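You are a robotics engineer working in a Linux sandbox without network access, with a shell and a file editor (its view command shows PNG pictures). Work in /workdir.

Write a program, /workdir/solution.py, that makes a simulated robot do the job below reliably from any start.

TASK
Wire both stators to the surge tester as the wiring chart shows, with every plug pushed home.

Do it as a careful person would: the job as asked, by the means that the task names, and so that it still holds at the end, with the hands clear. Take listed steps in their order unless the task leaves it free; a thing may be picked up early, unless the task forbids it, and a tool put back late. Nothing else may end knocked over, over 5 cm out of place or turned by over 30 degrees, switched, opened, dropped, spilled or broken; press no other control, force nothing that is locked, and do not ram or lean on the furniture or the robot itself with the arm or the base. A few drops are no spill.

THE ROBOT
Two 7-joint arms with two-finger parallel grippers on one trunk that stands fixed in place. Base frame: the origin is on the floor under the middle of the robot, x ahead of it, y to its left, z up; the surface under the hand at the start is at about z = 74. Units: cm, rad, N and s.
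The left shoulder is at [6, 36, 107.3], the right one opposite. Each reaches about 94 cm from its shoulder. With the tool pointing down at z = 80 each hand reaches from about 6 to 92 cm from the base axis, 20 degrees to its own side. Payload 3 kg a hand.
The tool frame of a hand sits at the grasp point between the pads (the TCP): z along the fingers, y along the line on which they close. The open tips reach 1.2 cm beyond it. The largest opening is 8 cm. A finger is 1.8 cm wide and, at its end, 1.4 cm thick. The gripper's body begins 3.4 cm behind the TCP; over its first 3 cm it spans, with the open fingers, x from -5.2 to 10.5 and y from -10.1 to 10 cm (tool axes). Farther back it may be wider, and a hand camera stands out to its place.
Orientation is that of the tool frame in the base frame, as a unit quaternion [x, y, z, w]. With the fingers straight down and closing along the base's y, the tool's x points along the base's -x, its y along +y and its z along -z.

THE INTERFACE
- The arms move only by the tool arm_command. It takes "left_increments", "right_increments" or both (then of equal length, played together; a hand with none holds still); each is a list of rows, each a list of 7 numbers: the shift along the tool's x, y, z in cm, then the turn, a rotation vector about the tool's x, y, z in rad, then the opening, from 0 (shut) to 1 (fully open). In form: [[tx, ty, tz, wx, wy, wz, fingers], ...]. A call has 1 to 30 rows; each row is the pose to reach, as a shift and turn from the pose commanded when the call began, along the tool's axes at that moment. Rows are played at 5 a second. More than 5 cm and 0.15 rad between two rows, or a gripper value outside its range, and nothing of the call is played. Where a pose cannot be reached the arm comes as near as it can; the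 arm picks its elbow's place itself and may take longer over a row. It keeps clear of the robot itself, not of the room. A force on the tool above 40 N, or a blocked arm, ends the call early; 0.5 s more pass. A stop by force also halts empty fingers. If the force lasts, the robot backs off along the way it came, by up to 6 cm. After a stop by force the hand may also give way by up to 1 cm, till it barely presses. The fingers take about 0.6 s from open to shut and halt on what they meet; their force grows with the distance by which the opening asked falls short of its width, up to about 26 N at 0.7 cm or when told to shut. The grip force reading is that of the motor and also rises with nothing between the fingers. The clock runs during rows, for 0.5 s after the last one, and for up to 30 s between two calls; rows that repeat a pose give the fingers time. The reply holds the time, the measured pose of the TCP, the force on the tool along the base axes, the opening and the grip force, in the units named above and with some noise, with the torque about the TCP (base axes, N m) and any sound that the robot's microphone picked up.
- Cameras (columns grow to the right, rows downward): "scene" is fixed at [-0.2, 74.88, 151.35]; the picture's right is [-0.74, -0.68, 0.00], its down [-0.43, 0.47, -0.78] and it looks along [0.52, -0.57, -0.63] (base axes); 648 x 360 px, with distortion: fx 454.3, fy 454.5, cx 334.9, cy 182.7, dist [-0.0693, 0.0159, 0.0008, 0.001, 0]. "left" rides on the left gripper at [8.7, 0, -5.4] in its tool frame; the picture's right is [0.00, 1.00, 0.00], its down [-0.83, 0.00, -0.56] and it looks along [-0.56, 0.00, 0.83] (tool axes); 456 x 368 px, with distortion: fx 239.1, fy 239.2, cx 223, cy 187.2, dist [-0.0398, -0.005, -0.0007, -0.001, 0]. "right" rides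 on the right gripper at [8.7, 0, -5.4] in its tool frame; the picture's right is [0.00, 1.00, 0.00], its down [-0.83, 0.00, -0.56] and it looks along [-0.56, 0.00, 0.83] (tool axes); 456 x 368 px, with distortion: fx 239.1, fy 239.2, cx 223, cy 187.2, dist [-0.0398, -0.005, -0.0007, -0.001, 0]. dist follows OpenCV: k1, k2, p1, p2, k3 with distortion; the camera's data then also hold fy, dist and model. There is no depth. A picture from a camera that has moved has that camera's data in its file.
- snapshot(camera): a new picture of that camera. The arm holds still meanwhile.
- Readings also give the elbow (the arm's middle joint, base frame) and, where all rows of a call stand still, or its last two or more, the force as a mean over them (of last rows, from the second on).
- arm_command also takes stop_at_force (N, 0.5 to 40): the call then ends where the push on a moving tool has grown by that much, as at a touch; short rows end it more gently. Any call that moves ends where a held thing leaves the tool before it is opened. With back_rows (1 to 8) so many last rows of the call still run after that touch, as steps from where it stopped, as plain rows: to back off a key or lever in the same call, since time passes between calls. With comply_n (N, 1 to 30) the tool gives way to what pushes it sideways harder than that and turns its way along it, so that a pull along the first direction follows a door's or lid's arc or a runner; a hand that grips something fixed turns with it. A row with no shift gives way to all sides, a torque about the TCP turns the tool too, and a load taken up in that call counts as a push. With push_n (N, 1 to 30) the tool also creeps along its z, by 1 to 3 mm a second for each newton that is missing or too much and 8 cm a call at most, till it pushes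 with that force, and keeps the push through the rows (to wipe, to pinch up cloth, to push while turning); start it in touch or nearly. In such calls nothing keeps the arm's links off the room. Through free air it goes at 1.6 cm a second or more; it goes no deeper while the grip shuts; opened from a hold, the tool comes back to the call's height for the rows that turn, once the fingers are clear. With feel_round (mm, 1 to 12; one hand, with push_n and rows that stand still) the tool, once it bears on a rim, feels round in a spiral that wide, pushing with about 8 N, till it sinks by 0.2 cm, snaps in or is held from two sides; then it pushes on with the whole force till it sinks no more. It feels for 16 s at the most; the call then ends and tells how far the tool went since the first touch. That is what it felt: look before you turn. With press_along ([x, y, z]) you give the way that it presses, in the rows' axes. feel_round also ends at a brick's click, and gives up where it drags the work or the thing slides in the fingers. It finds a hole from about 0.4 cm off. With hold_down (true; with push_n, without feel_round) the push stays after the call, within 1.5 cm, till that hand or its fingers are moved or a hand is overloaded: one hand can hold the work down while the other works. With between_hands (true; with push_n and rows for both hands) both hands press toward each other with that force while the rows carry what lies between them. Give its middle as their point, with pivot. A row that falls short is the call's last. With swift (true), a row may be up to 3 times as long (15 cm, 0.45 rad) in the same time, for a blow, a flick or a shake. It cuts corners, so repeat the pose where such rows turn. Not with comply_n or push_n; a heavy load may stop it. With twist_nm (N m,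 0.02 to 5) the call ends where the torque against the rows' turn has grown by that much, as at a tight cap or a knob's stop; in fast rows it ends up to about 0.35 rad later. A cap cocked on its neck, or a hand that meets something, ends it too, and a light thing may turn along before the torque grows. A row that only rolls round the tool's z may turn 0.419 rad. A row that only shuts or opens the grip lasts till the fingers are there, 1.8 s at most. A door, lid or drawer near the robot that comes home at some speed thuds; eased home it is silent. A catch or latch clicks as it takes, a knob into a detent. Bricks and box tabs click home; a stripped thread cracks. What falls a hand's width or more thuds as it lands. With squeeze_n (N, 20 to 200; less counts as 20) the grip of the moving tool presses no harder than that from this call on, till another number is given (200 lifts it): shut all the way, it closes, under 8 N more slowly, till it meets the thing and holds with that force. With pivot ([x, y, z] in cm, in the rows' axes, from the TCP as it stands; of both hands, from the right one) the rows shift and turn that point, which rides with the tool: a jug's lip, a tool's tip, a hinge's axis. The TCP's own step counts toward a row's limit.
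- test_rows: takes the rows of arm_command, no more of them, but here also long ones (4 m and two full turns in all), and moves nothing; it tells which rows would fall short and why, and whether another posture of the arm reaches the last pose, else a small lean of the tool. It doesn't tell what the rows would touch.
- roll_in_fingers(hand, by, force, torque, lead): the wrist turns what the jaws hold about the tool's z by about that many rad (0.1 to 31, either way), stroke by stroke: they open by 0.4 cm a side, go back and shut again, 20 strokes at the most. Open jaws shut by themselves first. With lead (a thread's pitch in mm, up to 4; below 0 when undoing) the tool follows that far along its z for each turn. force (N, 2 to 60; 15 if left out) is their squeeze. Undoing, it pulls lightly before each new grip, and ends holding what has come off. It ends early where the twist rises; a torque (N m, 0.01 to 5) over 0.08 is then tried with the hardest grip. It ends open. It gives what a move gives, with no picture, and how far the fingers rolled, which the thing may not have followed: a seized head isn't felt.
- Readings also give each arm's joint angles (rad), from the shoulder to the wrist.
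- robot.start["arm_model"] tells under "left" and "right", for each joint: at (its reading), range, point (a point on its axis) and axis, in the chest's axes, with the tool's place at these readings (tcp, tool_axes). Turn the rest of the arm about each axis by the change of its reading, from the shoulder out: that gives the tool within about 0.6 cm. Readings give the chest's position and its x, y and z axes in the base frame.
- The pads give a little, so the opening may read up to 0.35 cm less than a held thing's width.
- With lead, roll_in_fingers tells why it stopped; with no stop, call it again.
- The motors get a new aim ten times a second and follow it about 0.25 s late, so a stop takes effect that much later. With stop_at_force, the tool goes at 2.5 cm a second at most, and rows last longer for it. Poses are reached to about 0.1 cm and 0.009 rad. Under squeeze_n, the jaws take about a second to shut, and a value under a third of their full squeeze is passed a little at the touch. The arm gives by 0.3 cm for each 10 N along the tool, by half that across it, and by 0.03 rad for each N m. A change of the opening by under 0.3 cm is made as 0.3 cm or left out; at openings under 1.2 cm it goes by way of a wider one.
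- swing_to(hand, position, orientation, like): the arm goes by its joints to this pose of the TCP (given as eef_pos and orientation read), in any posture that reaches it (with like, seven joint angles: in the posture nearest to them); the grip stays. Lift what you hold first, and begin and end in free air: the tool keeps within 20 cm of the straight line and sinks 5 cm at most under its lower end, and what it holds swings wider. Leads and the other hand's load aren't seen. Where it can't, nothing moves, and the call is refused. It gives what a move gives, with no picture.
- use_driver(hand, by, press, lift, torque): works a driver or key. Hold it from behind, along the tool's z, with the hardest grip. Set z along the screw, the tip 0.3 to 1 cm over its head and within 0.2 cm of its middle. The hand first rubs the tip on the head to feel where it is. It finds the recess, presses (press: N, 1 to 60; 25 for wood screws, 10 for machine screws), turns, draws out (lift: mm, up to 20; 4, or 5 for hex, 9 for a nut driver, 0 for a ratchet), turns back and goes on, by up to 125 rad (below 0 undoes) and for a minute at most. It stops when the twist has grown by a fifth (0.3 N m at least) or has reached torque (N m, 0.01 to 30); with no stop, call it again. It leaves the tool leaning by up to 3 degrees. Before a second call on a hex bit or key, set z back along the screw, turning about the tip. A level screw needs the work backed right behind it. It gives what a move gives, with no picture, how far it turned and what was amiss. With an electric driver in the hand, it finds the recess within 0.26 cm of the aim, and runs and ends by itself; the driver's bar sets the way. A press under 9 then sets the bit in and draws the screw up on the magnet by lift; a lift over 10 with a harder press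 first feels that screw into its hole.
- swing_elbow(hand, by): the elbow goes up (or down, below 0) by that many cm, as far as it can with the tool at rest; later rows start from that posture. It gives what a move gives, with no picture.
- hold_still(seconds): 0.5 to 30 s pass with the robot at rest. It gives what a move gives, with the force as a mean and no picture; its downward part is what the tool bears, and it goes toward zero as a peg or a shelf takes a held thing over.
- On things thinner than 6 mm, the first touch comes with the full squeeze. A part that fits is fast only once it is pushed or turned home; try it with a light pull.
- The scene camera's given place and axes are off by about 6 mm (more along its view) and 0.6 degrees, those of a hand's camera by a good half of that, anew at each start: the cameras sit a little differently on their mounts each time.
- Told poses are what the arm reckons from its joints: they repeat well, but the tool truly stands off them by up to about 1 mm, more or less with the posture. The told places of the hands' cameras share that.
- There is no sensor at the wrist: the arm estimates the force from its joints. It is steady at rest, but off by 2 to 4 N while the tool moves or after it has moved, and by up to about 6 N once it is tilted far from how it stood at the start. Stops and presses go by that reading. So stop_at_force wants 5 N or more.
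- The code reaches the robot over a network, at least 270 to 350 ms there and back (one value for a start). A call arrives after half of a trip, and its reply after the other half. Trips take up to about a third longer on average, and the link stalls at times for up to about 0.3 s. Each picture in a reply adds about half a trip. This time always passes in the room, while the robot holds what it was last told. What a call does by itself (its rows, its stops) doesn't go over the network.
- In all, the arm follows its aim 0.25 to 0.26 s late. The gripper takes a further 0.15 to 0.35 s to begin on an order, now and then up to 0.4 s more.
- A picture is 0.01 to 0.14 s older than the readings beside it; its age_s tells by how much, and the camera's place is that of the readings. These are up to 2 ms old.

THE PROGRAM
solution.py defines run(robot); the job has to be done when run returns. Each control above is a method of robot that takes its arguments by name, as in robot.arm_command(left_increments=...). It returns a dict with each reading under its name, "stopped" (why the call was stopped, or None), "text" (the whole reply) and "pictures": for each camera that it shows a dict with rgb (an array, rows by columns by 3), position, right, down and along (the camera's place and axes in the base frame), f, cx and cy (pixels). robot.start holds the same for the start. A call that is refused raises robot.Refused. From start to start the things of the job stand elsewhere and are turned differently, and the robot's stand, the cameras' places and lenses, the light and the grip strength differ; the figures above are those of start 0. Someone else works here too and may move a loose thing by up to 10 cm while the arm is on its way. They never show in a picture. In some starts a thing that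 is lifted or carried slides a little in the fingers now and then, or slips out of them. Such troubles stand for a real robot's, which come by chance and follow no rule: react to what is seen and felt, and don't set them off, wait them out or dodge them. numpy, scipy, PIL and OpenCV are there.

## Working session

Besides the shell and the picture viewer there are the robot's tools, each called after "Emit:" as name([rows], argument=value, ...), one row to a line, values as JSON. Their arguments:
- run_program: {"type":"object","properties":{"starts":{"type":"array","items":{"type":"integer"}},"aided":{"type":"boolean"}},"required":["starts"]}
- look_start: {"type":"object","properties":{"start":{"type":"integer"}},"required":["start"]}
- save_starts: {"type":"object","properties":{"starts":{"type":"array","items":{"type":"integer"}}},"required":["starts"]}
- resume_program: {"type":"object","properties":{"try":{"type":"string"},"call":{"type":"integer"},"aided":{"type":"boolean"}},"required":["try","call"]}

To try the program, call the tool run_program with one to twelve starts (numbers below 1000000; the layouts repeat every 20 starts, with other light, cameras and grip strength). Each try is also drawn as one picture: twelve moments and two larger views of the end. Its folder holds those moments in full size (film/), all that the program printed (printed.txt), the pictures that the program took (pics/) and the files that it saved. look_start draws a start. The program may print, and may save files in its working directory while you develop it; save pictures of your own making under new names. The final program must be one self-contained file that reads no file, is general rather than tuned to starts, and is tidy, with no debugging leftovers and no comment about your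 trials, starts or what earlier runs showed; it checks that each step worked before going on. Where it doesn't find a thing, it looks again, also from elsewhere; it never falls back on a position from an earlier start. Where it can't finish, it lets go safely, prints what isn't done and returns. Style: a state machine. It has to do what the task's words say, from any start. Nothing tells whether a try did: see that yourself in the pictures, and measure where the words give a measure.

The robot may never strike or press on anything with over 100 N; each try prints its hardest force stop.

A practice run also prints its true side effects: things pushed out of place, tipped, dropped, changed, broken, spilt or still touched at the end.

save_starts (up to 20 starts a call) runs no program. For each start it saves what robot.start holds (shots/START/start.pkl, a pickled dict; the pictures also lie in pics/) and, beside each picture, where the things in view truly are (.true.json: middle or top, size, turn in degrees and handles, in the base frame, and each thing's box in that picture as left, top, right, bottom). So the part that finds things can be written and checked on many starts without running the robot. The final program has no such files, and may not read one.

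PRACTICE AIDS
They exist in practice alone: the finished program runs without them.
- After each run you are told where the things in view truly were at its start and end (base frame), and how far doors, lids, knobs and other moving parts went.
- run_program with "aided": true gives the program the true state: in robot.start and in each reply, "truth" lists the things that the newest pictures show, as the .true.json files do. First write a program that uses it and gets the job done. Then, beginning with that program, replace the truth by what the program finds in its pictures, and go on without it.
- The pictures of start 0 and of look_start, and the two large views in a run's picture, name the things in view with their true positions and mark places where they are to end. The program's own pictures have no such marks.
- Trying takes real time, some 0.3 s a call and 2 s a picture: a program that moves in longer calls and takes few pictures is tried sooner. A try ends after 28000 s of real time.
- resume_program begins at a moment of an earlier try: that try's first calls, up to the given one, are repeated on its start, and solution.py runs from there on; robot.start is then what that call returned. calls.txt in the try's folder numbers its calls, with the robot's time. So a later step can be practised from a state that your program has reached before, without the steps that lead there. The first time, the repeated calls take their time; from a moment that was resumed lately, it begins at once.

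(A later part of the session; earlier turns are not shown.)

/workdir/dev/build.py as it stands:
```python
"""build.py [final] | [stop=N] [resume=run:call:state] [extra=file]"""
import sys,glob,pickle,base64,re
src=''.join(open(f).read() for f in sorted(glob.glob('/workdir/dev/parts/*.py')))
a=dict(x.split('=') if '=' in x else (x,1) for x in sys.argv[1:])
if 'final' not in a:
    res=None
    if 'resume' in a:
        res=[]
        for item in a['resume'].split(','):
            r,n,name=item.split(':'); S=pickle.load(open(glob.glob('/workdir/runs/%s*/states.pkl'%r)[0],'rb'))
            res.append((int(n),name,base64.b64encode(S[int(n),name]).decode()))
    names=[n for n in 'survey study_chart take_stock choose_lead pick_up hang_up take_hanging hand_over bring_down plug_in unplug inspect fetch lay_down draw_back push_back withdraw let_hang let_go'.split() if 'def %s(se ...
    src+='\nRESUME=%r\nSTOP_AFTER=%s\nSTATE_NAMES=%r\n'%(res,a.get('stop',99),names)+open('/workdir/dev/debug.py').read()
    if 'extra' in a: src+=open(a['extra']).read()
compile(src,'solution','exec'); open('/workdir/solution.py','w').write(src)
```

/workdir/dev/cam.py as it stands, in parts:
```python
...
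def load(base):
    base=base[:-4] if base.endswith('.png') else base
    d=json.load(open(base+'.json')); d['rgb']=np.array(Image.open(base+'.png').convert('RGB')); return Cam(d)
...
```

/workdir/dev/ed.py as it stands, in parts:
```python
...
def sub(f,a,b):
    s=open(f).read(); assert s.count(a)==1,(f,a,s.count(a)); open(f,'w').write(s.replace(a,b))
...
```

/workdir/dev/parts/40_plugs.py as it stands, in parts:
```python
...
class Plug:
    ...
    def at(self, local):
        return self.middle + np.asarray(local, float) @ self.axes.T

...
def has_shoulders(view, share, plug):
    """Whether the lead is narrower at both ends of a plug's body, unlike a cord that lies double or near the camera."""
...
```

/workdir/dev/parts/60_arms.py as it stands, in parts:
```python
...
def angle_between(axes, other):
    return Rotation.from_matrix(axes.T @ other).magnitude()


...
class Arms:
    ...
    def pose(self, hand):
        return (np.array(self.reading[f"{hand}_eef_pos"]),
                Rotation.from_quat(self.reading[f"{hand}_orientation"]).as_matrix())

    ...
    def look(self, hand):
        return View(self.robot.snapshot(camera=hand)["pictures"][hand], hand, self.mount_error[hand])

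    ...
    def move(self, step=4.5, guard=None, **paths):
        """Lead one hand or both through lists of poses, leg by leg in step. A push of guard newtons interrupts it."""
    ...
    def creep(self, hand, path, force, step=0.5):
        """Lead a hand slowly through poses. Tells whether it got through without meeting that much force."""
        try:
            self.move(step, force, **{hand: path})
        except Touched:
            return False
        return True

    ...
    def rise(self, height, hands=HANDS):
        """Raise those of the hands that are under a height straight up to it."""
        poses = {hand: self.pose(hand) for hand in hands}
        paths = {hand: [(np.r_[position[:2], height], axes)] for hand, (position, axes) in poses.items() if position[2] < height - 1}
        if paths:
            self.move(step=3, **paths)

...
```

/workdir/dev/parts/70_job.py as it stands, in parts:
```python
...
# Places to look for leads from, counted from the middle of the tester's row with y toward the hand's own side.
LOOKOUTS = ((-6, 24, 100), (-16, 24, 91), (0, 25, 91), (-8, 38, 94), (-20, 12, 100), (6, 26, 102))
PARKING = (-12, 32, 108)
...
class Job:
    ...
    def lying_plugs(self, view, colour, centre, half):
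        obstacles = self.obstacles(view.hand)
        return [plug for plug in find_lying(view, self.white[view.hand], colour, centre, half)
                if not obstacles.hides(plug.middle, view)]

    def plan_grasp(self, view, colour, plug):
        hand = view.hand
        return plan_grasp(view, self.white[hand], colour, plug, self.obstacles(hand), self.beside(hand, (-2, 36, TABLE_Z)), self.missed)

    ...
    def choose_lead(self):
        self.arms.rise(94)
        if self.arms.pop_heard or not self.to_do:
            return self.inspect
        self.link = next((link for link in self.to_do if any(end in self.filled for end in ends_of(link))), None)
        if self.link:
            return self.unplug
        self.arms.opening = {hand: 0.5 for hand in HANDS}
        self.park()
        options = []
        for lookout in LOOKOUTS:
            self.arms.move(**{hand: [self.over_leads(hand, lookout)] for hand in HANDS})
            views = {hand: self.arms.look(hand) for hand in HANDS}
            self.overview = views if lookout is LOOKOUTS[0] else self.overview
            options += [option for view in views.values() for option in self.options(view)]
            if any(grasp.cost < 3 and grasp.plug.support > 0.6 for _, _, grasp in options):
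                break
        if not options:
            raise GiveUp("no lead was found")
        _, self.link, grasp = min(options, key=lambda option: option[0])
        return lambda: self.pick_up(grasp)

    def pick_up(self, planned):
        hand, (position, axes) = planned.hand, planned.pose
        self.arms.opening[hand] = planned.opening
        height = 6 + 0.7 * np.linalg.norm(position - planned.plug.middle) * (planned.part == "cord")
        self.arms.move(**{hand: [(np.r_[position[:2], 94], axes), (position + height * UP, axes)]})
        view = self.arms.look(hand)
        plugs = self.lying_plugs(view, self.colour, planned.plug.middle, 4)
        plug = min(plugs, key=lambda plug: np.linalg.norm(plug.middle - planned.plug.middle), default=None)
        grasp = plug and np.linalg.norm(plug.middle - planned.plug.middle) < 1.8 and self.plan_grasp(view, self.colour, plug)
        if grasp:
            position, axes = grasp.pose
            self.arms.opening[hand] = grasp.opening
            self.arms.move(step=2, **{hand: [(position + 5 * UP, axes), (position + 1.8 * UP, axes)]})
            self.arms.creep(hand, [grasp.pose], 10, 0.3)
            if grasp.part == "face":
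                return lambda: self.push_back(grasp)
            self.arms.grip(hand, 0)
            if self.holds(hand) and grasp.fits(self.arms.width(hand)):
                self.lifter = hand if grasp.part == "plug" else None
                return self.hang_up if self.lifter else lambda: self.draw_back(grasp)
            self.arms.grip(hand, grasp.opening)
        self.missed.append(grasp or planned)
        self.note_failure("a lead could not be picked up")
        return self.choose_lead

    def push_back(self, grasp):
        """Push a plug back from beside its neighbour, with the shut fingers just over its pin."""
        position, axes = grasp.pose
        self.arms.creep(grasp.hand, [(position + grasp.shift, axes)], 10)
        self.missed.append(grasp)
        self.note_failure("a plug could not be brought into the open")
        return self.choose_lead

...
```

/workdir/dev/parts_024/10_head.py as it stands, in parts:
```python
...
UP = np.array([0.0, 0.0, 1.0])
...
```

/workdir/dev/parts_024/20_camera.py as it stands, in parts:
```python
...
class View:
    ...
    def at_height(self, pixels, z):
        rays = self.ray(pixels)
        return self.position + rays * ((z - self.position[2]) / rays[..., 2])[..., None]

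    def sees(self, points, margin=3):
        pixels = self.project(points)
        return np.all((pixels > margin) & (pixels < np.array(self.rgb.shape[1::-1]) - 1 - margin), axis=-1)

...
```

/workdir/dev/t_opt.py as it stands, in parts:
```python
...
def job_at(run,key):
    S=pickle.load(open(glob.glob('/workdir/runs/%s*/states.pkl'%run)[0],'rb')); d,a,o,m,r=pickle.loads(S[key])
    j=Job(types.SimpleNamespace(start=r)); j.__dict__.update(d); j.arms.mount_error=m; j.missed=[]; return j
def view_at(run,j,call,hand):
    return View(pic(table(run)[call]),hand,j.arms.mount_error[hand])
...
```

View /tmp/a.png

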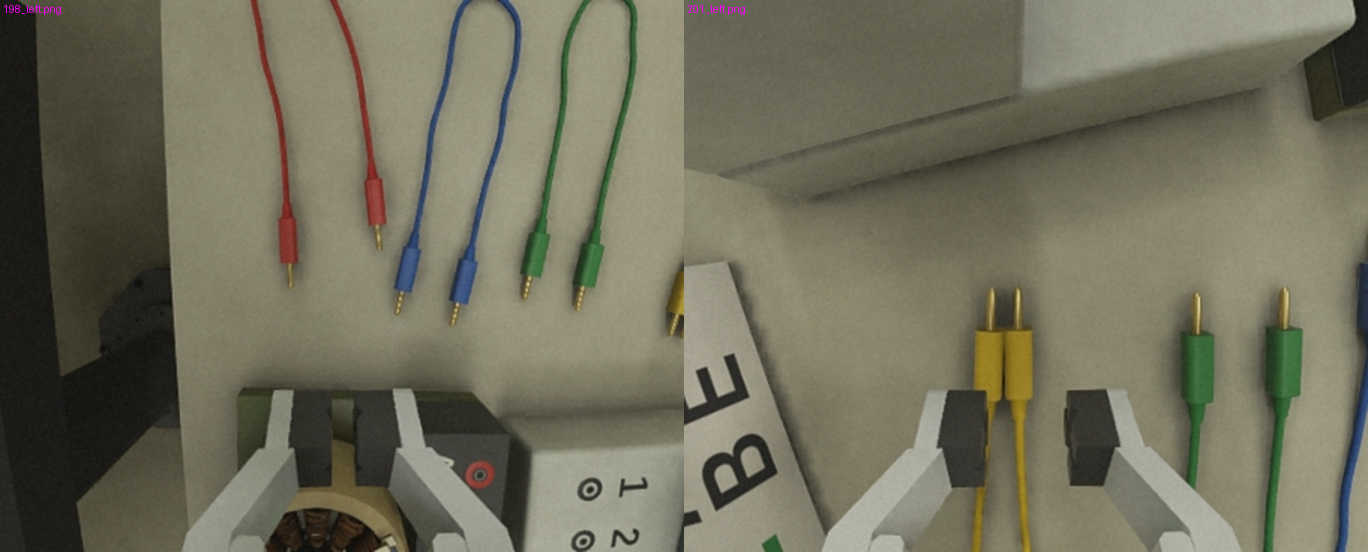

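```bash
cd /workdir/dev; cat parts/40_plugs.py; cat parts/20_camera.py; cat ed.py
```

```text
# ---------------------------------------------------------------- plugs

BODY_LENGTH, BODY_WIDTH, CORNER, PIN_LENGTH = 2.88, 1.15, 0.3, 1.86
WHOLE_LEAD = 42.0
# Each colour's place in the plane of log(red / green) and log(yellow / blue), with white at the origin.
CHROMA = {"red": (0.85, 0.48), "yellow": (0.14, 1.05), "blue": (-0.38, -0.62), "green": (-0.42, 0.26)}


def colour_share(rgb, white, colour):
    """How much pixels are of a lead's colour: about 1 on the lead, and 0 on greys and on the other colours."""
    level = np.log(rgb * (white.mean() / white) + 4)
    a, b = level[..., 0] - level[..., 1], (level[..., 0] + level[..., 1]) / 2 - level[..., 2]
    size = np.hypot(*CHROMA[colour])
    ca, cb = np.array(CHROMA[colour]) / size
    along, across = a * ca + b * cb, np.abs(a * cb - b * ca)
    return np.clip((along - 2 * np.maximum(across - 0.05 - 0.15 * along, 0)) / size, 0, 1).astype(np.float32)


def any_lead(rgb, white):
    return np.max([colour_share(rgb, white, colour) for colour in COLOURS], axis=0)


def body_corners():
    """Points round both ends of a plug's body. Its middle is the origin, and z runs toward the pin."""
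    angles = np.radians(np.arange(4)[:, None] * 90 + np.linspace(0, 90, 7))
    middles = np.radians(np.arange(4)[:, None] * 90 + 45)
    reach = (BODY_WIDTH / 2 - CORNER) * np.sqrt(2)
    ring = np.c_[(reach * np.cos(middles) + CORNER * np.cos(angles)).ravel(),
                 (reach * np.sin(middles) + CORNER * np.sin(angles)).ravel()]
    return np.vstack([np.c_[ring, np.full(len(ring), z)] for z in (-BODY_LENGTH / 2, BODY_LENGTH / 2)])


BODY_CORNERS = body_corners()


class Plug:
    """A plug's pose: the middle of its body, and its axes with z toward the pin."""

    def __init__(self, middle, axes, support=0.0):
        self.middle, self.axes, self.support = np.asarray(middle, float), axes, support

    def at(self, local):
        return self.middle + np.asarray(local, float) @ self.axes.T

    def moved(self, change):
        return Plug(self.at(change[:3]), self.axes @ turn(change[3:]))

    def seen_from(self, position, axes):
        return Plug((self.middle - position) @ axes, axes.T @ self.axes, self.support)

    def carried_by(self, position, axes):
        return Plug(position + axes @ self.middle, axes @ self.axes, self.support)

    @property
    def axis(self):
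        return self.axes[:, 2]

    @property
    def tip(self):
        return self.at([0, 0, BODY_LENGTH / 2 + PIN_LENGTH])


def facing_of(plug):
    """The level axes, nearest to those of the base, in which the flats of a hanging plug lie square."""
    level = turn(np.cross(plug.axis, -UP)) @ plug.axes
    return turn(((np.arctan2(level[1, 0], level[0, 0]) + np.pi / 4) % (np.pi / 2) - np.pi / 4) * UP)


def pitch_of(plug, facing):
    """How far a hanging plug's pin points forward, in degrees."""
    return np.degrees(np.arctan2(plug.axis @ facing[:, 0], -plug.axis[2]))


def outline(view, plug, count=90):
    """Points of the body's outline in the plug's axes with their outward normals in the picture, but for pin and cord."""
    pixels = view.project(plug.at(BODY_CORNERS))
    hull = cv2.convexHull(pixels.astype(np.float32), returnPoints=False).ravel()
    loop = np.r_[hull, hull[0]]
    sides = np.diff(pixels[loop], axis=0)
    run = np.r_[0, np.cumsum(np.linalg.norm(sides, axis=1))]
    stations = (np.arange(count) + 0.5) / count * run[-1]
    local = np.column_stack([np.interp(stations, run, BODY_CORNERS[loop, k]) for k in range(3)])
    normals = sides[np.searchsorted(run, stations) - 1] @ np.array([[0, -1], [1, 0]])
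    normals /= np.linalg.norm(normals, axis=1)[:, None] + 1e-9
    points = view.project(plug.at(local))
    normals *= np.sign(((points - pixels.mean(0)) * normals).sum(1))[:, None]
    scale = view.focal[0] / np.linalg.norm(plug.middle - view.position)
    keep = view.sees(plug.at(local), 6)
    for ends, radius in (((-1.5, -3.5), 0.36), ((1.5, 3.3), 0.24)):
        stem = view.project(plug.at([[0, 0, z] for z in np.linspace(*ends, 12)]))
        keep &= np.linalg.norm((points + 1.5 * normals)[:, None] - stem, axis=2).min(1) > radius * scale + 1
    return local[keep], normals[keep]


def find_edges(view, share, points, normals, reach):
    """How far along each normal the plug's colour ends, and whether it plainly does so within reach (pixels)."""
    offsets = np.arange(-reach - 3, reach + 3.1, 0.5)
    across = (points[:, None] + normals[:, None] * offsets[None, :, None]).astype(np.float32)
    shares = cv2.remap(share, across[..., 0], across[..., 1], cv2.INTER_LINEAR)
    rgb = cv2.remap(view.rgb, across[..., 0], across[..., 1], cv2.INTER_LINEAR)
    inner = np.arange(6, len(offsets) - 6)
    drop = sum(shares[:, inner - k] - shares[:, inner + k] for k in (1, 2, 3, 4)) / 4
    best = np.argmax(drop - 0.1 * np.abs(offsets[inner]) / reach, axis=1)
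    rows = np.arange(len(points))
    window = rgb[rows[:, None], inner[best][:, None] + np.arange(-6, 7)]
    inside, outside = window[:, :3].mean(1), window[:, -3:].mean(1)
    contrast = inside - outside
    cover = ((window[:, 2:-2] - outside[:, None]) * contrast[:, None]).sum(2) / ((contrast ** 2).sum(1) + 1)[:, None]
    refined = np.clip(cover, -0.2, 1.2).sum(1) * 0.5 - 2.25
    return offsets[inner[best]] + refined, (drop[rows, best] > 0.25) & (np.abs(refined) < 1.5)


def fit_plug(views, shares, guess, spread, reaches=(8, 5, 3, 2, 2)):
    """Fit a plug's outline to pictures. spread is how far it may be from the guess, along and about its own axes."""
    change = np.zeros(6)
    for reach in reaches:
        plug, marks, tried = guess.moved(change), [], 0
        for view, share in zip(views, shares):
            local, normals = outline(view, plug)
            if len(local) < 10:
                return Plug(guess.middle, guess.axes)
            points = view.project(plug.at(local))
            offsets, plain = find_edges(view, share, points, normals, reach)
            marks.append((view, local[plain], normals[plain], (points + normals * offsets[:, None])[plain]))
            tried += len(local)

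        def misfit(trial):
            moved = guess.moved(trial)
            return np.concatenate([((view.project(moved.at(local)) - edges) * normals).sum(1)
                                   for view, local, normals, edges in marks])

        for _ in range(3):
            errors = misfit(change)
            slopes = np.column_stack([(misfit(change + 1e-4 * d) - errors) / 1e-4 for d in np.eye(6)])
            weights = 1 / (1 + (errors / (0.25 * reach)) ** 2) / 0.7 ** 2
            firmness = np.diag(1 / np.square(spread))
            change = change - np.linalg.solve(slopes.T @ (slopes * weights[:, None]) + firmness,
                                              slopes.T @ (errors * weights) + firmness @ change)
    plug = guess.moved(change)
    plug.support = np.exp(-0.5 * (misfit(change) / 0.6) ** 2).sum() / tried
    return plug


def thick_spots(share, least, most=6):
    """The patches of a colour that are at least so many pixels in radius: middle, radius and lengthwise direction."""
    radius = cv2.distanceTransform((share > 0.45).astype(np.uint8), cv2.DIST_L2, 5)
    spots = []
    while radius.max() >= least and len(spots) < most:
        peak = np.unravel_index(np.argmax(radius), radius.shape)
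        labels, _ = ndimage.label(radius > 0.7 * radius[peak])
        core = labels == labels[peak]
        pixels = np.argwhere(core)[:, ::-1]
        spread = pixels - pixels.mean(0)
        spots.append((pixels.mean(0), radius[peak], np.linalg.eigh(spread.T @ spread)[1][:, 1]))
        radius[cv2.distanceTransform((~core).astype(np.uint8), cv2.DIST_L2, 5) < 1.2 * radius[peak]] = 0
    return spots


def find_hanging(view, white, colour, near, within, axes=None):
    """The plug that hangs pin down within some distance of a place, or None. axes is how it is thought to be turned."""
    share, best = colour_share(view.rgb, white, colour), None
    scale = view.focal[0] / np.linalg.norm(near - view.position)
    for pixel, radius, lengthwise in thick_spots(share, 0.3 * scale):
        ray = view.ray(pixel)
        middle = view.position + ray * view.focal[0] * 0.62 / radius / (ray @ view.axes[:, 2])
        if axes is not None:
            middle = view.position + ray * (near[2] - view.position[2]) / ray[2]
        if np.linalg.norm(middle - near) > within + 3:
            continue
        across = unit(np.cross(ray, view.ray(pixel + lengthwise)))
        guesses = [axes_along(axis, heading(roll)) for axis in (-UP, across * across[2] - UP) for roll in (0, np.pi / 4)]
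        for guess in guesses if axes is None else [axes]:
            plug = fit_plug([view], [share], Plug(middle, guess), [2, 2, 2, 0.2, 0.2, 0.4], (10, 8, 5, 3, 2, 2))
            if np.linalg.norm(plug.middle - near) < within and plug.support > (best.support if best else 0.5):
                best = plug
    return best


def locate(views, white, colour, sightings):
    """A hanging plug's pose from two views, given how each of them shows it alone."""
    across = [np.eye(3) - np.outer(*[unit(plug.middle - view.position)] * 2) for view, plug in zip(views, sightings)]
    middle = np.linalg.solve(sum(across), sum(a @ view.position for a, view in zip(across, views)))
    shares = [colour_share(view.rgb, white, colour) for view in views]
    axis = unit(sum(plug.axis for plug in sightings))
    fits = [fit_plug(views, shares, Plug(middle, axes_along(axis, heading(roll))), [1, 1, 1, 0.3, 0.3, 0.4], (6, 4, 3, 2, 2))
            for roll in np.radians([0, 30, 60])]
    return max(fits, key=lambda fit: fit.support)


def plug_pattern():
    """Points on and round a lying plug (across, along), with how much its colour at each of them speaks for the plug."""
    parts = [(1.0, (-0.35, 0, 0.35), (-1.2, -0.6, 0, 0.6, 1.2)), (0.4, (0,), (-1.9, -2.3, -3.6, -4.2)),
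             (-1.0, (-0.5, 0.5), (1.9, 2.4, 2.9)), (-0.4, (0,), (3.7, 4.2)), (-0.6, (-0.9, 0.9), (-1.0, 0, 1.0)),
             (-0.3, (-0.6, 0.6), (-2.0, -2.5))]
    marks = np.array([(y, z, weight / len(ys) / len(zs)) for weight, ys, zs in parts for y in ys for z in zs])
    return marks[:, :2], marks[:, 2]


def guess_lying(view, share, spot):
    """The two likeliest poses of a plug that lies at a thick spot; there may be two side by side."""
    marks, weights = plug_pattern()
    middles = level_grid(spot, 2, 2, 0.2).reshape(-1, 3)
    turns = [axes_along(heading(angle), UP) for angle in np.radians(np.arange(0, 360, 10))]
    scores = np.array([view.sample(middles[:, None] + marks @ axes[:, 1:].T, share) @ weights for axes in turns])
    for _ in range(2):
        way, place = np.unravel_index(np.argmax(scores), scores.shape)
        if scores[way, place] > 0.4:
            yield Plug(middles[place], turns[way])
        scores[:, np.linalg.norm(middles - middles[place], axis=1) < 1] = 0


def has_shoulders(view, share, plug):
    """Whether the lead is narrower at both ends of a plug's body, unlike a cord that lies double or near the camera."""
    sideways = unit(np.cross(plug.axis, plug.middle - view.position))

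    def width(start, end, side):
        along, across = np.meshgrid(np.linspace(start, end, 5), side * np.linspace(0, 0.7, 8))
        return view.sample(plug.middle + along[..., None] * plug.axis + across[..., None] * sideways, share).mean()

    return any(max(width(2.1, 3, side), width(-3.6, -2.6, side)) < 0.6 * width(-1, 1, side) for side in (1, -1))


def find_lying(view, white, colour, centre, half):
    """The plugs of a colour that lie flat on the table within a square."""
    step, found = 0.1, []
    share = colour_share(view.rgb, white, colour)
    grid = level_grid([centre[0], centre[1], TABLE_Z + 0.6], half, half, step)
    fits = [fit_plug([view], [share], guess, [0.1, 1, 1, 0.4, 0.05, 0.1], (4, 3, 2, 2))
            for pixel, radius, _ in thick_spots(view.sample(grid, share), 0.36 / step, 14) if radius * step < 1.8
            for guess in guess_lying(view, share, grid[0, 0] + step * np.r_[pixel[::-1], 0])]
    for plug in sorted(fits, key=lambda plug: -plug.support):
        apart = all(np.any(np.abs((plug.middle - other.middle) @ other.axes) > (1, 0.9, 2.6)) for other in found)
        if apart and plug.support > 0.42 and has_shoulders(view, share, plug):
            found.append(plug)
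    return found


def free_part(view, white, colour, plug):
    """About how much of a lying lead shows in one piece with a plug, and its colour with those of leads that cross it."""
    step = 0.1
    grid = level_grid([*plug.middle[:2], TABLE_Z + 0.3], 24, 24, step)
    shares = {name: view.sample(grid, colour_share(view.rgb, white, name)) for name in COLOURS}
    labels, _ = ndimage.label(shares[colour] > 0.2, np.ones((3, 3)))
    piece = (labels == labels[len(grid) // 2, len(grid) // 2]).astype(np.uint8)
    edges, _ = cv2.findContours(piece, cv2.RETR_LIST, cv2.CHAIN_APPROX_NONE)
    length = sum(cv2.arcLength(edge, True) for edge in edges) * step / 2
    around = cv2.dilate(piece, np.ones((13, 13))) > cv2.dilate(piece, np.ones((3, 3)))
    crossing = {name for name in COLOURS if length < WHOLE_LEAD and (shares[name][around] > 0.35).sum() > 8}
    return min(length, WHOLE_LEAD), crossing | {colour}


def follow_cord(view, share, plug, length):
    """Places along the cord of a lying plug: distance from the body's middle, point and direction toward the plug."""
    point, angle = plug.at([0, 0, -2.5]), np.arctan2(-plug.axis[1], -plug.axis[0])
    places = []
    for back in np.arange(3.0, length, 0.5):
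        point[2] = max(TABLE_Z + 0.2, point[2] - 0.05)
        angles = angle + np.radians(np.arange(-24, 25, 4))
        ways = np.array([heading(a) for a in angles])
        shown = view.sample(point + ways[:, None] * np.linspace(0.5, 1.4, 7)[:, None], share).mean(1)
        if shown.max() < 0.2:
            break
        angle = np.average(angles, weights=np.maximum(shown - 0.7 * shown.max(), 0))
        point = point + 0.5 * heading(angle)
        places.append((back, point.copy(), -heading(angle)))
    return places


def cords_around(view, white, socket, tint):
    """The points just over the deck round a socket at which a cord shows. tint is the colour of the socket's ring."""
    grid = level_grid(socket + 0.2 * UP, 2.6, 2.6, 0.1)
    rgb = cv2.GaussianBlur(view.sample(grid), (0, 0), 0.8)
    off_ring = np.linalg.norm((grid - socket)[..., :2], axis=-1) > 1.15
    shown = np.max([colour_share(rgb + 8, white, colour) * (off_ring | (colour != tint)) for colour in COLOURS], axis=0) > 0.4
    return grid[ndimage.binary_opening(shown, np.ones((2, 2)))]


def plug_shown(view, white, colour, socket):
    """The part of a plug's body that shows in its colour, if it stands in a socket."""
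    across = unit(np.cross(socket - view.position, UP))
    body = socket + np.linspace(1.6, 2.7, 8)[:, None, None] * UP + np.linspace(-0.35, 0.35, 5)[:, None] * across
    return (colour_share(view.sample(body), white, colour) > 0.3).mean()


def distance_to(points, place):
    """The level distance from a place to the nearest of some points."""
    return np.linalg.norm((points - place)[:, :2], axis=1).min(initial=np.inf)


# ---------------------------------------------------------------- cameras

class View:
    """A picture with its camera. mount_error is the camera's shift and turn on its mount, in its own axes."""

    def __init__(self, picture, hand=None, mount_error=np.zeros(6)):
        self.hand = hand
        self.rgb = np.asarray(picture["rgb"], np.float32)
        u, _, vt = np.linalg.svd(np.column_stack([picture["right"], picture["down"], picture["along"]]))
        self.told = np.array(picture["position"], float), u @ vt
        self.focal = np.array([picture["f"], picture.get("fy", picture["f"])])
        self.centre = np.array([picture["cx"], picture["cy"]])
        self.dist = np.array(picture.get("dist", np.zeros(5)), float)
        self.correct(mount_error)

    def correct(self, mount_error):
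        position, axes = self.told
        self.position, self.axes = position + axes @ mount_error[:3], axes @ turn(mount_error[3:])

    def project(self, points):
        """Pixels of points in the base frame; points out of the field of view go far outside the picture."""
        local = (np.asarray(points, float) - self.position) @ self.axes
        depth = np.maximum(local[..., 2], 1e-3)
        x, y = local[..., 0] / depth, local[..., 1] / depth
        r2 = np.minimum(x * x + y * y, 2.5)
        k1, k2, p1, p2, k3 = self.dist
        gain = 1 + r2 * (k1 + r2 * (k2 + r2 * k3))
        u = x * gain + 2 * p1 * x * y + p2 * (r2 + 2 * x * x)
        v = y * gain + p1 * (r2 + 2 * y * y) + 2 * p2 * x * y
        return np.clip(np.stack([u, v], -1) * self.focal + self.centre, -5000, 5000)

    def ray(self, pixels):
        pixels = np.asarray(pixels, float)
        matrix = np.array([[self.focal[0], 0, self.centre[0]], [0, self.focal[1], self.centre[1]], [0, 0, 1]])
        flat = cv2.undistortPoints(pixels.reshape(-1, 1, 2), matrix, self.dist).reshape(-1, 2)
        rays = np.c_[flat, np.ones(len(flat))] @ self.axes.T
        return (rays / np.linalg.norm(rays, axis=1)[:, None]).reshape(pixels.shape[:-1] + (3,))

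    def at_height(self, pixels, z):
        rays = self.ray(pixels)
        return self.position + rays * ((z - self.position[2]) / rays[..., 2])[..., None]

    def sees(self, points, margin=3):
        pixels = self.project(points)
        return np.all((pixels > margin) & (pixels < np.array(self.rgb.shape[1::-1]) - 1 - margin), axis=-1)

    def sample(self, points, image=None):
        """The picture's values at a two-dimensional array of points."""
        pixels = self.project(points).astype(np.float32)
        return cv2.remap(self.rgb if image is None else image, pixels[..., 0], pixels[..., 1], cv2.INTER_LINEAR)


def level_grid(centre, half_x, half_y, step):
    """Points of a level rectangle, indexed by x, then y."""
    nx, ny = int(round(half_x / step)), int(round(half_y / step))
    x, y = np.meshgrid(np.arange(-nx, nx + 1) * step, np.arange(-ny, ny + 1) * step, indexing="ij")
    return np.asarray(centre, float) + np.stack([x, y, np.zeros_like(x)], -1)
P='/workdir/dev/parts/40_plugs.py'; G='/workdir/dev/parts/50_grasps.py'; A='/workdir/dev/parts/60_arms.py'; J='/workdir/dev/parts/70_job.py'; D='/workdir/dev/debug.py'; S='/workdir/dev/parts/30_sockets.py'
def sub(f,a,b):
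    s=open(f).read(); assert s.count(a)==1,(f,a,s.count(a)); open(f,'w').write(s.replace(a,b))
def span(f,a,b,new):
    s=open(f).read(); assert s.count(a)==1,(a,s.count(a)); i=s.index(a); j=s.index(b,i+1); open(f,'w').write(s[:i]+new+s[j:])
```

```bash
cd /workdir/dev; python3 - <<'E'
from ed import *
sub(P,"""        if apart and plug.support > 0.42 and has_shoulders(view, share, plug):""","""        in_picture = view.sees(plug.at([(0, y, z) for y in (-0.7, 0.7) for z in (-2.8, 2.8)])).all()
        if apart and in_picture and plug.support > 0.42 and has_shoulders(view, share, plug):""")
sub(J,"""        self.arms.move(**{hand: [(np.r_[position[:2], 94], axes), (position + height * UP, axes)]})
        view = self.arms.look(hand)""","""        self.arms.move(**{hand: [(np.r_[position[:2], 94], axes), (position + height * UP, axes)]})
        view = self.arms.look(hand)""")
sub(J,"""        if grasp:
            position, axes = grasp.pose
            self.arms.opening[hand] = grasp.opening
            self.arms.move(step=2, **{hand: [(position + 5 * UP, axes), (position + 1.8 * UP, axes)]})
            self.arms.creep(hand, [grasp.pose], 10, 0.3)
""","""        if grasp:
            self.reach_for(grasp)
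""")
sub(J,"""    def push_back(self, grasp):""","""    def reach_for(self, grasp):
        \"\"\"Lower the fingers to a grasp from just over it. If the hand must turn far for that, it does so higher up.\"\"\"
        hand, (position, axes) = grasp.hand, grasp.pose
        if angle_between(self.arms.pose(hand)[1], axes) > 0.6:
            self.arms.rise(94, [hand])
            self.arms.move(**{hand: [(np.r_[position[:2], 94], axes)]})
        self.arms.opening[hand] = grasp.opening
        self.arms.move(step=2, **{hand: [(position + 5 * UP, axes), (position + 1.8 * UP, axes)]})
        self.arms.creep(hand, [grasp.pose], 10, 0.3)

    def push_back(self, grasp):""")
E
python3 build.py; cat t_ly2.py; cat > t_46.py <<'E'
from t_opt import *
run='027_start46'
j=job_at(run,(165,'pick_up'))
for c in (161,164,167):
  v=view_at(run,j,c,'left'); print(c,'cam',v.position)
  for p in j.lying_plugs(v,'yellow',v.at_height(v.centre,74),32):
    g=j.plan_grasp(v,'yellow',p); print(p.middle,p.axis,p.support, g and (g.part,g.cost,g.pose[0]))
E
python3 t_46.py
```

```text
from t_opt import *
import re
from t_ly import lying_views
def score(view,share,p):
    m,w=plug_pattern(); ax=axes_along(p.axis*[1,1,0],UP)
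    return float(view.sample((p.middle+m@ax[:,1:].T)[None],share)[0]@w)
if __name__=='__main__':
  from multiprocessing import Pool
  def one(run):
    out=[]
    for j,c,st,v in lying_views(run):
        for col in COLOURS:
            sh=colour_share(v.rgb,j.white[v.hand],col)
            for p in j.lying_plugs(v,col,v.at_height(v.centre,74),32 if st=='choose_lead' else 8):
                out.append((run,c,st,col,p.middle,p.support,score(v,sh,p),p.axis))
    return out
  runs=[d.split('/')[-1] for d in sorted(glob.glob('/workdir/runs/02[34]_*'))]
  R=sum(Pool(2).map(one,runs),[]); pickle.dump(R,open('/tmp/ly2.pkl','wb'))
161 cam [ 51.72   29.327 107.87 ]
[68.32  25.49  74.615] [-0.261 -0.965 -0.005] 0.5399793202510585 ('face', np.float64(2.2494138393335823), array([68.69 , 22.641, 76.211]))
[67.067 25.748 74.618] [-0.228 -0.974 -0.004] 0.4673708949749296 ('face', np.float64(1.5607123032701202), array([65.39 , 23.414, 76.211]))
164 cam [41.69  29.357 99.   ]
167 cam [66.194 21.23  89.708]
[67.17  25.769 74.536] [-0.221 -0.975  0.004] 0.49489760903594715 ('face', np.float64(1.5670708342827857), array([65.511, 23.423, 76.211]))
[68.427 25.534 74.557] [-0.279 -0.96   0.007] 0.4411202524261597 ('face', np.float64(2.03036464039212), array([68.742, 22.678, 76.211]))
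```

```bash
cd /workdir/dev; grep -h -B1 -A1 "SHORT" ../runs/02[567]*/log.txt | cut -c1-330 | head -20; python3 - <<'E'
from ed import *
sub(J,"for lookout in LOOKOUTS:","for looks, lookout in enumerate(LOOKOUTS):")
sub(J,"self.overview = views if lookout is LOOKOUTS[0] else self.overview","self.overview = self.overview if looks else views")
sub(J,"if any(grasp.cost < 3 and grasp.plug.support > 0.6 for _, _, grasp in options):","if any(grasp.cost < 3 + looks and grasp.plug.support > 0.6 - 0.06 * looks for _, _, grasp in options):")
sub(J,"(-8, 38, 94), (-20, 12, 100), (6, 26, 102))","(-8, 38, 94), (6, 26, 102), (-18, 17, 100))")
E
python3 build.py; cp /tmp/ly2.pkl /tmp/ly2_old.pkl; timeout 550 python3 t_ly2.py; python3 - <<'E'
import pickle,numpy as np
a=pickle.load(open('/tmp/ly2_old.pkl','rb')); b=pickle.load(open('/tmp/ly2.pkl','rb')); print(len(a),len(b))
kb={(r[0],r[1],r[3],tuple(np.round(r[4],0))) for r in b}
for r in a:
    if (r[0],r[1],r[3],tuple(np.round(r[4],0))) not in kb: print(r[:4],np.round(r[4],1),round(r[5],2))
E
```

```text
200 418    free left red 39 {'yellow'} [33.34 21.38 74.62] 0.61
201 425    SHORT left [ 2.09  4.51 -1.1 ] 0 deg goal [ 38.7    6.31 100.  ] [0.077, -0.065, 0.684, 2.332, -0.332, 1.223, -0.648] : row 6 (row 6: the arm would meet the other arm; short by 0.9 cm and 0.0 rad) right_eef_p
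201 425    SHORT right [ 1.62 -3.74 -0.88] 0 deg goal [ 38.66 -17.67 100.  ] [0.171, -0.286, 0.403, 2.573, -0.339, 1.122, -0.834] : row 6 (row 6: the arm would meet the other arm; short by 0.9 cm and 0.0 rad) right_eef_p
202 425    pic c202_left
--
51 113 STATE choose_lead (0, 0, 'red')
52 115    SHORT left [ -0.05   0.02 -14.56] 0 deg goal [33.24 30.13 94.  ] [-0.281, 0.075, 0.311, 3.033, -0.597, 0.044, -0.675] : row 2 (row 2: joint 4 at its end (1 is at the shoulder); short by 2.6 cm and 0.0 rad) ri
53 117    SHORT left [-13.16  -1.98 -28.25] 32 deg goal [ 46.55  32.15 108.  ] [-0.473, 0.061, 0.517, 3.033, -0.559, 0.072, -0.703] : row 1 (row 1: joint 4 at its end (1 is at the shoulder); short by 3.6 cm and 0.07 rad) r
53 117    SHORT right [ 5.22  7.01 -7.03] 0 deg goal [ 46.54 -31.85 108.  ] [-0.094, -0.052, 0.483, 2.292, -0.473, 1.138, -0.934] : row 1 (row 1: joint 4 at its end (1 is at the shoulder); short by 3.6 cm and 0.07 rad) r
54 120    unwound left [-0.141, -0.391, 0.398, 2.45, -0.356, 1.189, -1.189] True
--
150 332    grip left 2.1 -> 2.11 0.0 [49.64 33.29 75.84] F [-0.4  0.6 -2. ]
151 334    SHORT left [-0.31  0.14 -0.4 ] 0 deg goal [49.64 33.29 94.  ] [-0.183, -0.115, 0.248, 2.595, 0.047, 0.661, -1.218] 
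153 338    unwound left [-0.136, -0.389, 0.391, 2.45, -0.353, 1.189, -1.196] True
--
176 382    free right red 32 {'yellow'} [ 58.12 -29.41  74.64] 0.95
177 389    SHORT left [ 2.15  4.49 -1.06] 0 deg goal [ 38.55  12.15 100.  ] [0.049, -0.202, 0.609, 2.471, -0.302, 1.154, -0.77] : row 6 (row 6: the arm would meet the other arm; short by 0.9 cm and 0.0 rad) right_eef_p
177 389    SHORT right [ 1.77 -3.76 -0.89] 0 deg goal [ 38.54 -11.85 100.  ] [0.073, -0.195, 0.611, 2.457, -0.297, 1.166, -0.749] : row 6 (row 6: the arm would meet the other arm; short by 0.9 cm and 0.0 rad) right_eef_p
178 389    pic c178_left
--
1425 1484
('023_start51', 305, 'pick_up', 'green') [ 52.4 -34.8  74.8] 0.74
('023_start51', 684, 'choose_lead', 'red') [67.4 -8.8 74.6] 0.63
('024_start44', 657, 'choose_lead', 'yellow') [59.6 -4.3 74.6] 0.87
('024_start44', 747, 'choose_lead', 'red') [59.6  3.8 74.6] 0.85
('024_start47', 523, 'choose_lead', 'yellow') [66.5 31.1 74.6] 0.62
('024_start48', 541, 'choose_lead', 'yellow') [ 53.5 -29.4  74.6] 0.77
('024_start48', 626, 'choose_lead', 'yellow') [ 53.6 -29.4  74.6] 0.72
('024_start48', 716, 'choose_lead', 'yellow') [ 53.5 -29.4  74.6] 0.73
('024_start48', 725, 'choose_lead', 'yellow') [ 53.5 -29.4  74.6] 0.7
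('024_start48', 727, 'pick_up', 'yellow') [ 53.7 -29.6  74.5] 0.73
('024_start48', 734, 'choose_lead', 'yellow') [ 53.5 -29.4  74.6] 0.71
('024_start48', 743, 'choose_lead', 'yellow') [ 53.5 -29.4  74.6] 0.72
('024_start48', 746, 'choose_lead', 'yellow') [ 53.7 -29.5  74.6] 0.65
('024_start48', 755, 'choose_lead', 'yellow') [ 53.5 -29.4  74.6] 0.71
('024_start48', 773, 'choose_lead', 'yellow') [ 53.5 -29.4  74.6] 0.74
('024_start48', 782, 'choose_lead', 'yellow') [ 53.5 -29.4  74.6] 0.72
('024_start48', 785, 'choose_lead', 'yellow') [ 53.7 -29.5  74.6] 0.67
('024_start48', 787, 'pick_up', 'yellow') [ 53.5 -29.3  74.6] 0.83
('024_start48', 794, 'choose_lead', 'yellow') [ 53.5 -29.4  74.6] 0.77
('024_start48', 797, 'choose_lead', 'yellow') [ 53.7 -29.5  74.6] 0.6
('024_start48', 800, 'choose_lead', 'yellow') [ 53.5 -29.4  74.6] 0.79
('024_start48', 815, 'choose_lead', 'yellow') [ 53.5 -29.4  74.6] 0.71
('024_start48', 827, 'choose_lead', 'yellow') [ 53.6 -29.4  74.6] 0.62
('024_start48', 830, 'choose_lead', 'yellow') [ 53.5 -29.4  74.6] 0.78
('024_start48', 832, 'pick_up', 'yellow') [ 53.5 -29.4  74.6] 0.85
('024_start48', 839, 'choose_lead', 'yellow') [ 53.5 -29.4  74.6] 0.72
('024_start48', 841, 'pick_up', 'yellow') [ 53.6 -29.5  74.6] 0.77
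('024_start48', 857, 'choose_lead', 'yellow') [ 53.5 -29.4  74.6] 0.72
('024_start48', 860, 'choose_lead', 'yellow') [ 53.7 -29.5  74.6] 0.61
('024_start48', 878, 'choose_lead', 'yellow') [ 53.5 -29.4  74.6] 0.73
('024_start48', 880, 'pick_up', 'yellow') [ 53.6 -29.5  74.6] 0.84
('024_start48', 887, 'choose_lead', 'yellow') [ 53.5 -29.4  74.6] 0.75
('024_start48', 896, 'choose_lead', 'yellow') [ 53.5 -29.4  74.6] 0.69
('024_start48', 905, 'choose_lead', 'yellow') [ 53.5 -29.4  74.6] 0.71
('024_start48', 923, 'choose_lead', 'yellow') [ 53.5 -29.4  74.6] 0.72
('024_start48', 926, 'choose_lead', 'yellow') [ 53.7 -29.5  74.6] 0.66
('024_start48', 937, 'pick_up', 'yellow') [ 53.5 -29.4  74.6] 0.84
('024_start48', 937, 'pick_up', 'yellow') [ 54.9 -28.5  74.6] 0.84
('024_start49', 736, 'pick_up', 'red') [ 73.7 -45.3  74.6] 0.87
('024_start49', 757, 'choose_lead', 'red') [ 74.9 -53.4  74.6] 0.58
('024_start49', 771, 'choose_lead', 'red') [ 78.4 -54.9  74.6] 0.89
('024_start57', 689, 'choose_lead', 'yellow') [ 63.  -13.1  74.6] 0.6
```

```bash
cd /workdir/dev; python3 build.py; python3 names.py; cp -r parts parts_028; grep -n "STATE\|FAILURE" ../runs/024_start49/log.txt | sed -n '/^[0-9]*:7[0-9][0-9] /p' | cut -c1-200
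```

```text
unused local image in search_row
unused local poses in misfit
unused local row in misfit
unused local places in misfit
unused local ring in body_corners
unused local moved in misfit
unused local middle in locate
unused local shares in locate
unused local axis in locate
unused local marks in guess_lying
unused local weights in guess_lying
unused local around in free_part
unused local rgb in cords_around
unused local off_ring in cords_around
unused local leg in move
unused local k in move
unused local local in shift
unused local view in measure_rows
unused local obstacles in lying_plugs
unused local lookout in choose_lead
unused local yaw in lay_down
unused local places in approach
unused local p in call
undefined SPY in log
undefined SPY in truth_near
undefined JOB in _shift
undefined SPY in _shift
undefined JOB in lambda
undefined SPY in lambda
undefined JOB in lambda
undefined SPY in lambda
undefined SPY in lambda
undefined SPY in lambda
undefined SPY in g
unused globals ['run', '_init']
unused members View []
unused members Plug []
unused members Obstacles []
unused members Grasp []
unused members Interrupted []
unused members Touched []
unused members Arms []
unused members GiveUp []
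unused members Job []
unused members Spy []
720:707 1518 STATE withdraw (7, 7, 'green')
721:709 1538 STATE take_stock (7, 7, 'green')
722:710 1539 STATE plug_in (7, 7, 'green')
739:725 1566 STATE withdraw None
740:727 1586 STATE take_stock None
741:728 1587 STATE choose_lead None
747:734 1598 STATE pick_up (1, 4, 'red') right back 0 cost 0.4 [ 74.59 -52.69  75.4 ] z [ 0.  0. -1.]
749:736 1606    FAILURE a lead could not be picked up
750:736 1606 STATE choose_lead (1, 4, 'red')
756:743 1618 STATE pick_up (1, 4, 'red') right back 0 cost 1.8 [ 73.67 -44.78  75.4 ] z [ 0.  0. -1.]
759:748 1630 STATE draw_back (1, 4, 'red')
761:750 1636    FAILURE a plug could not be brought into the open
762:750 1636 STATE choose_lead (1, 4, 'red')
768:757 1645 STATE pick_up (1, 4, 'red') right back 0 cost 1.6 [ 76.18 -51.4   75.4 ] z [ 0.  0. -1.]
771:762 1657 STATE draw_back (1, 4, 'red')
773:764 1662    FAILURE a plug could not be brought into the open
774:764 1662 STATE choose_lead (1, 4, 'red')
780:771 1672 STATE pick_up (1, 4, 'red') right back 0 cost 0.1 [ 78.4  -55.23  75.4 ] z [ 0.  0. -1.]
783:776 1683 STATE hang_up (1, 4, 'red')
784:779 1696 STATE take_hanging (1, 4, 'red')
799:791 1711 STATE take_stock (1, 4, 'red')
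800:792 1712 STATE hand_over (1, 4, 'red')
802:795 1725 STATE take_hanging (1, 4, 'red')
```

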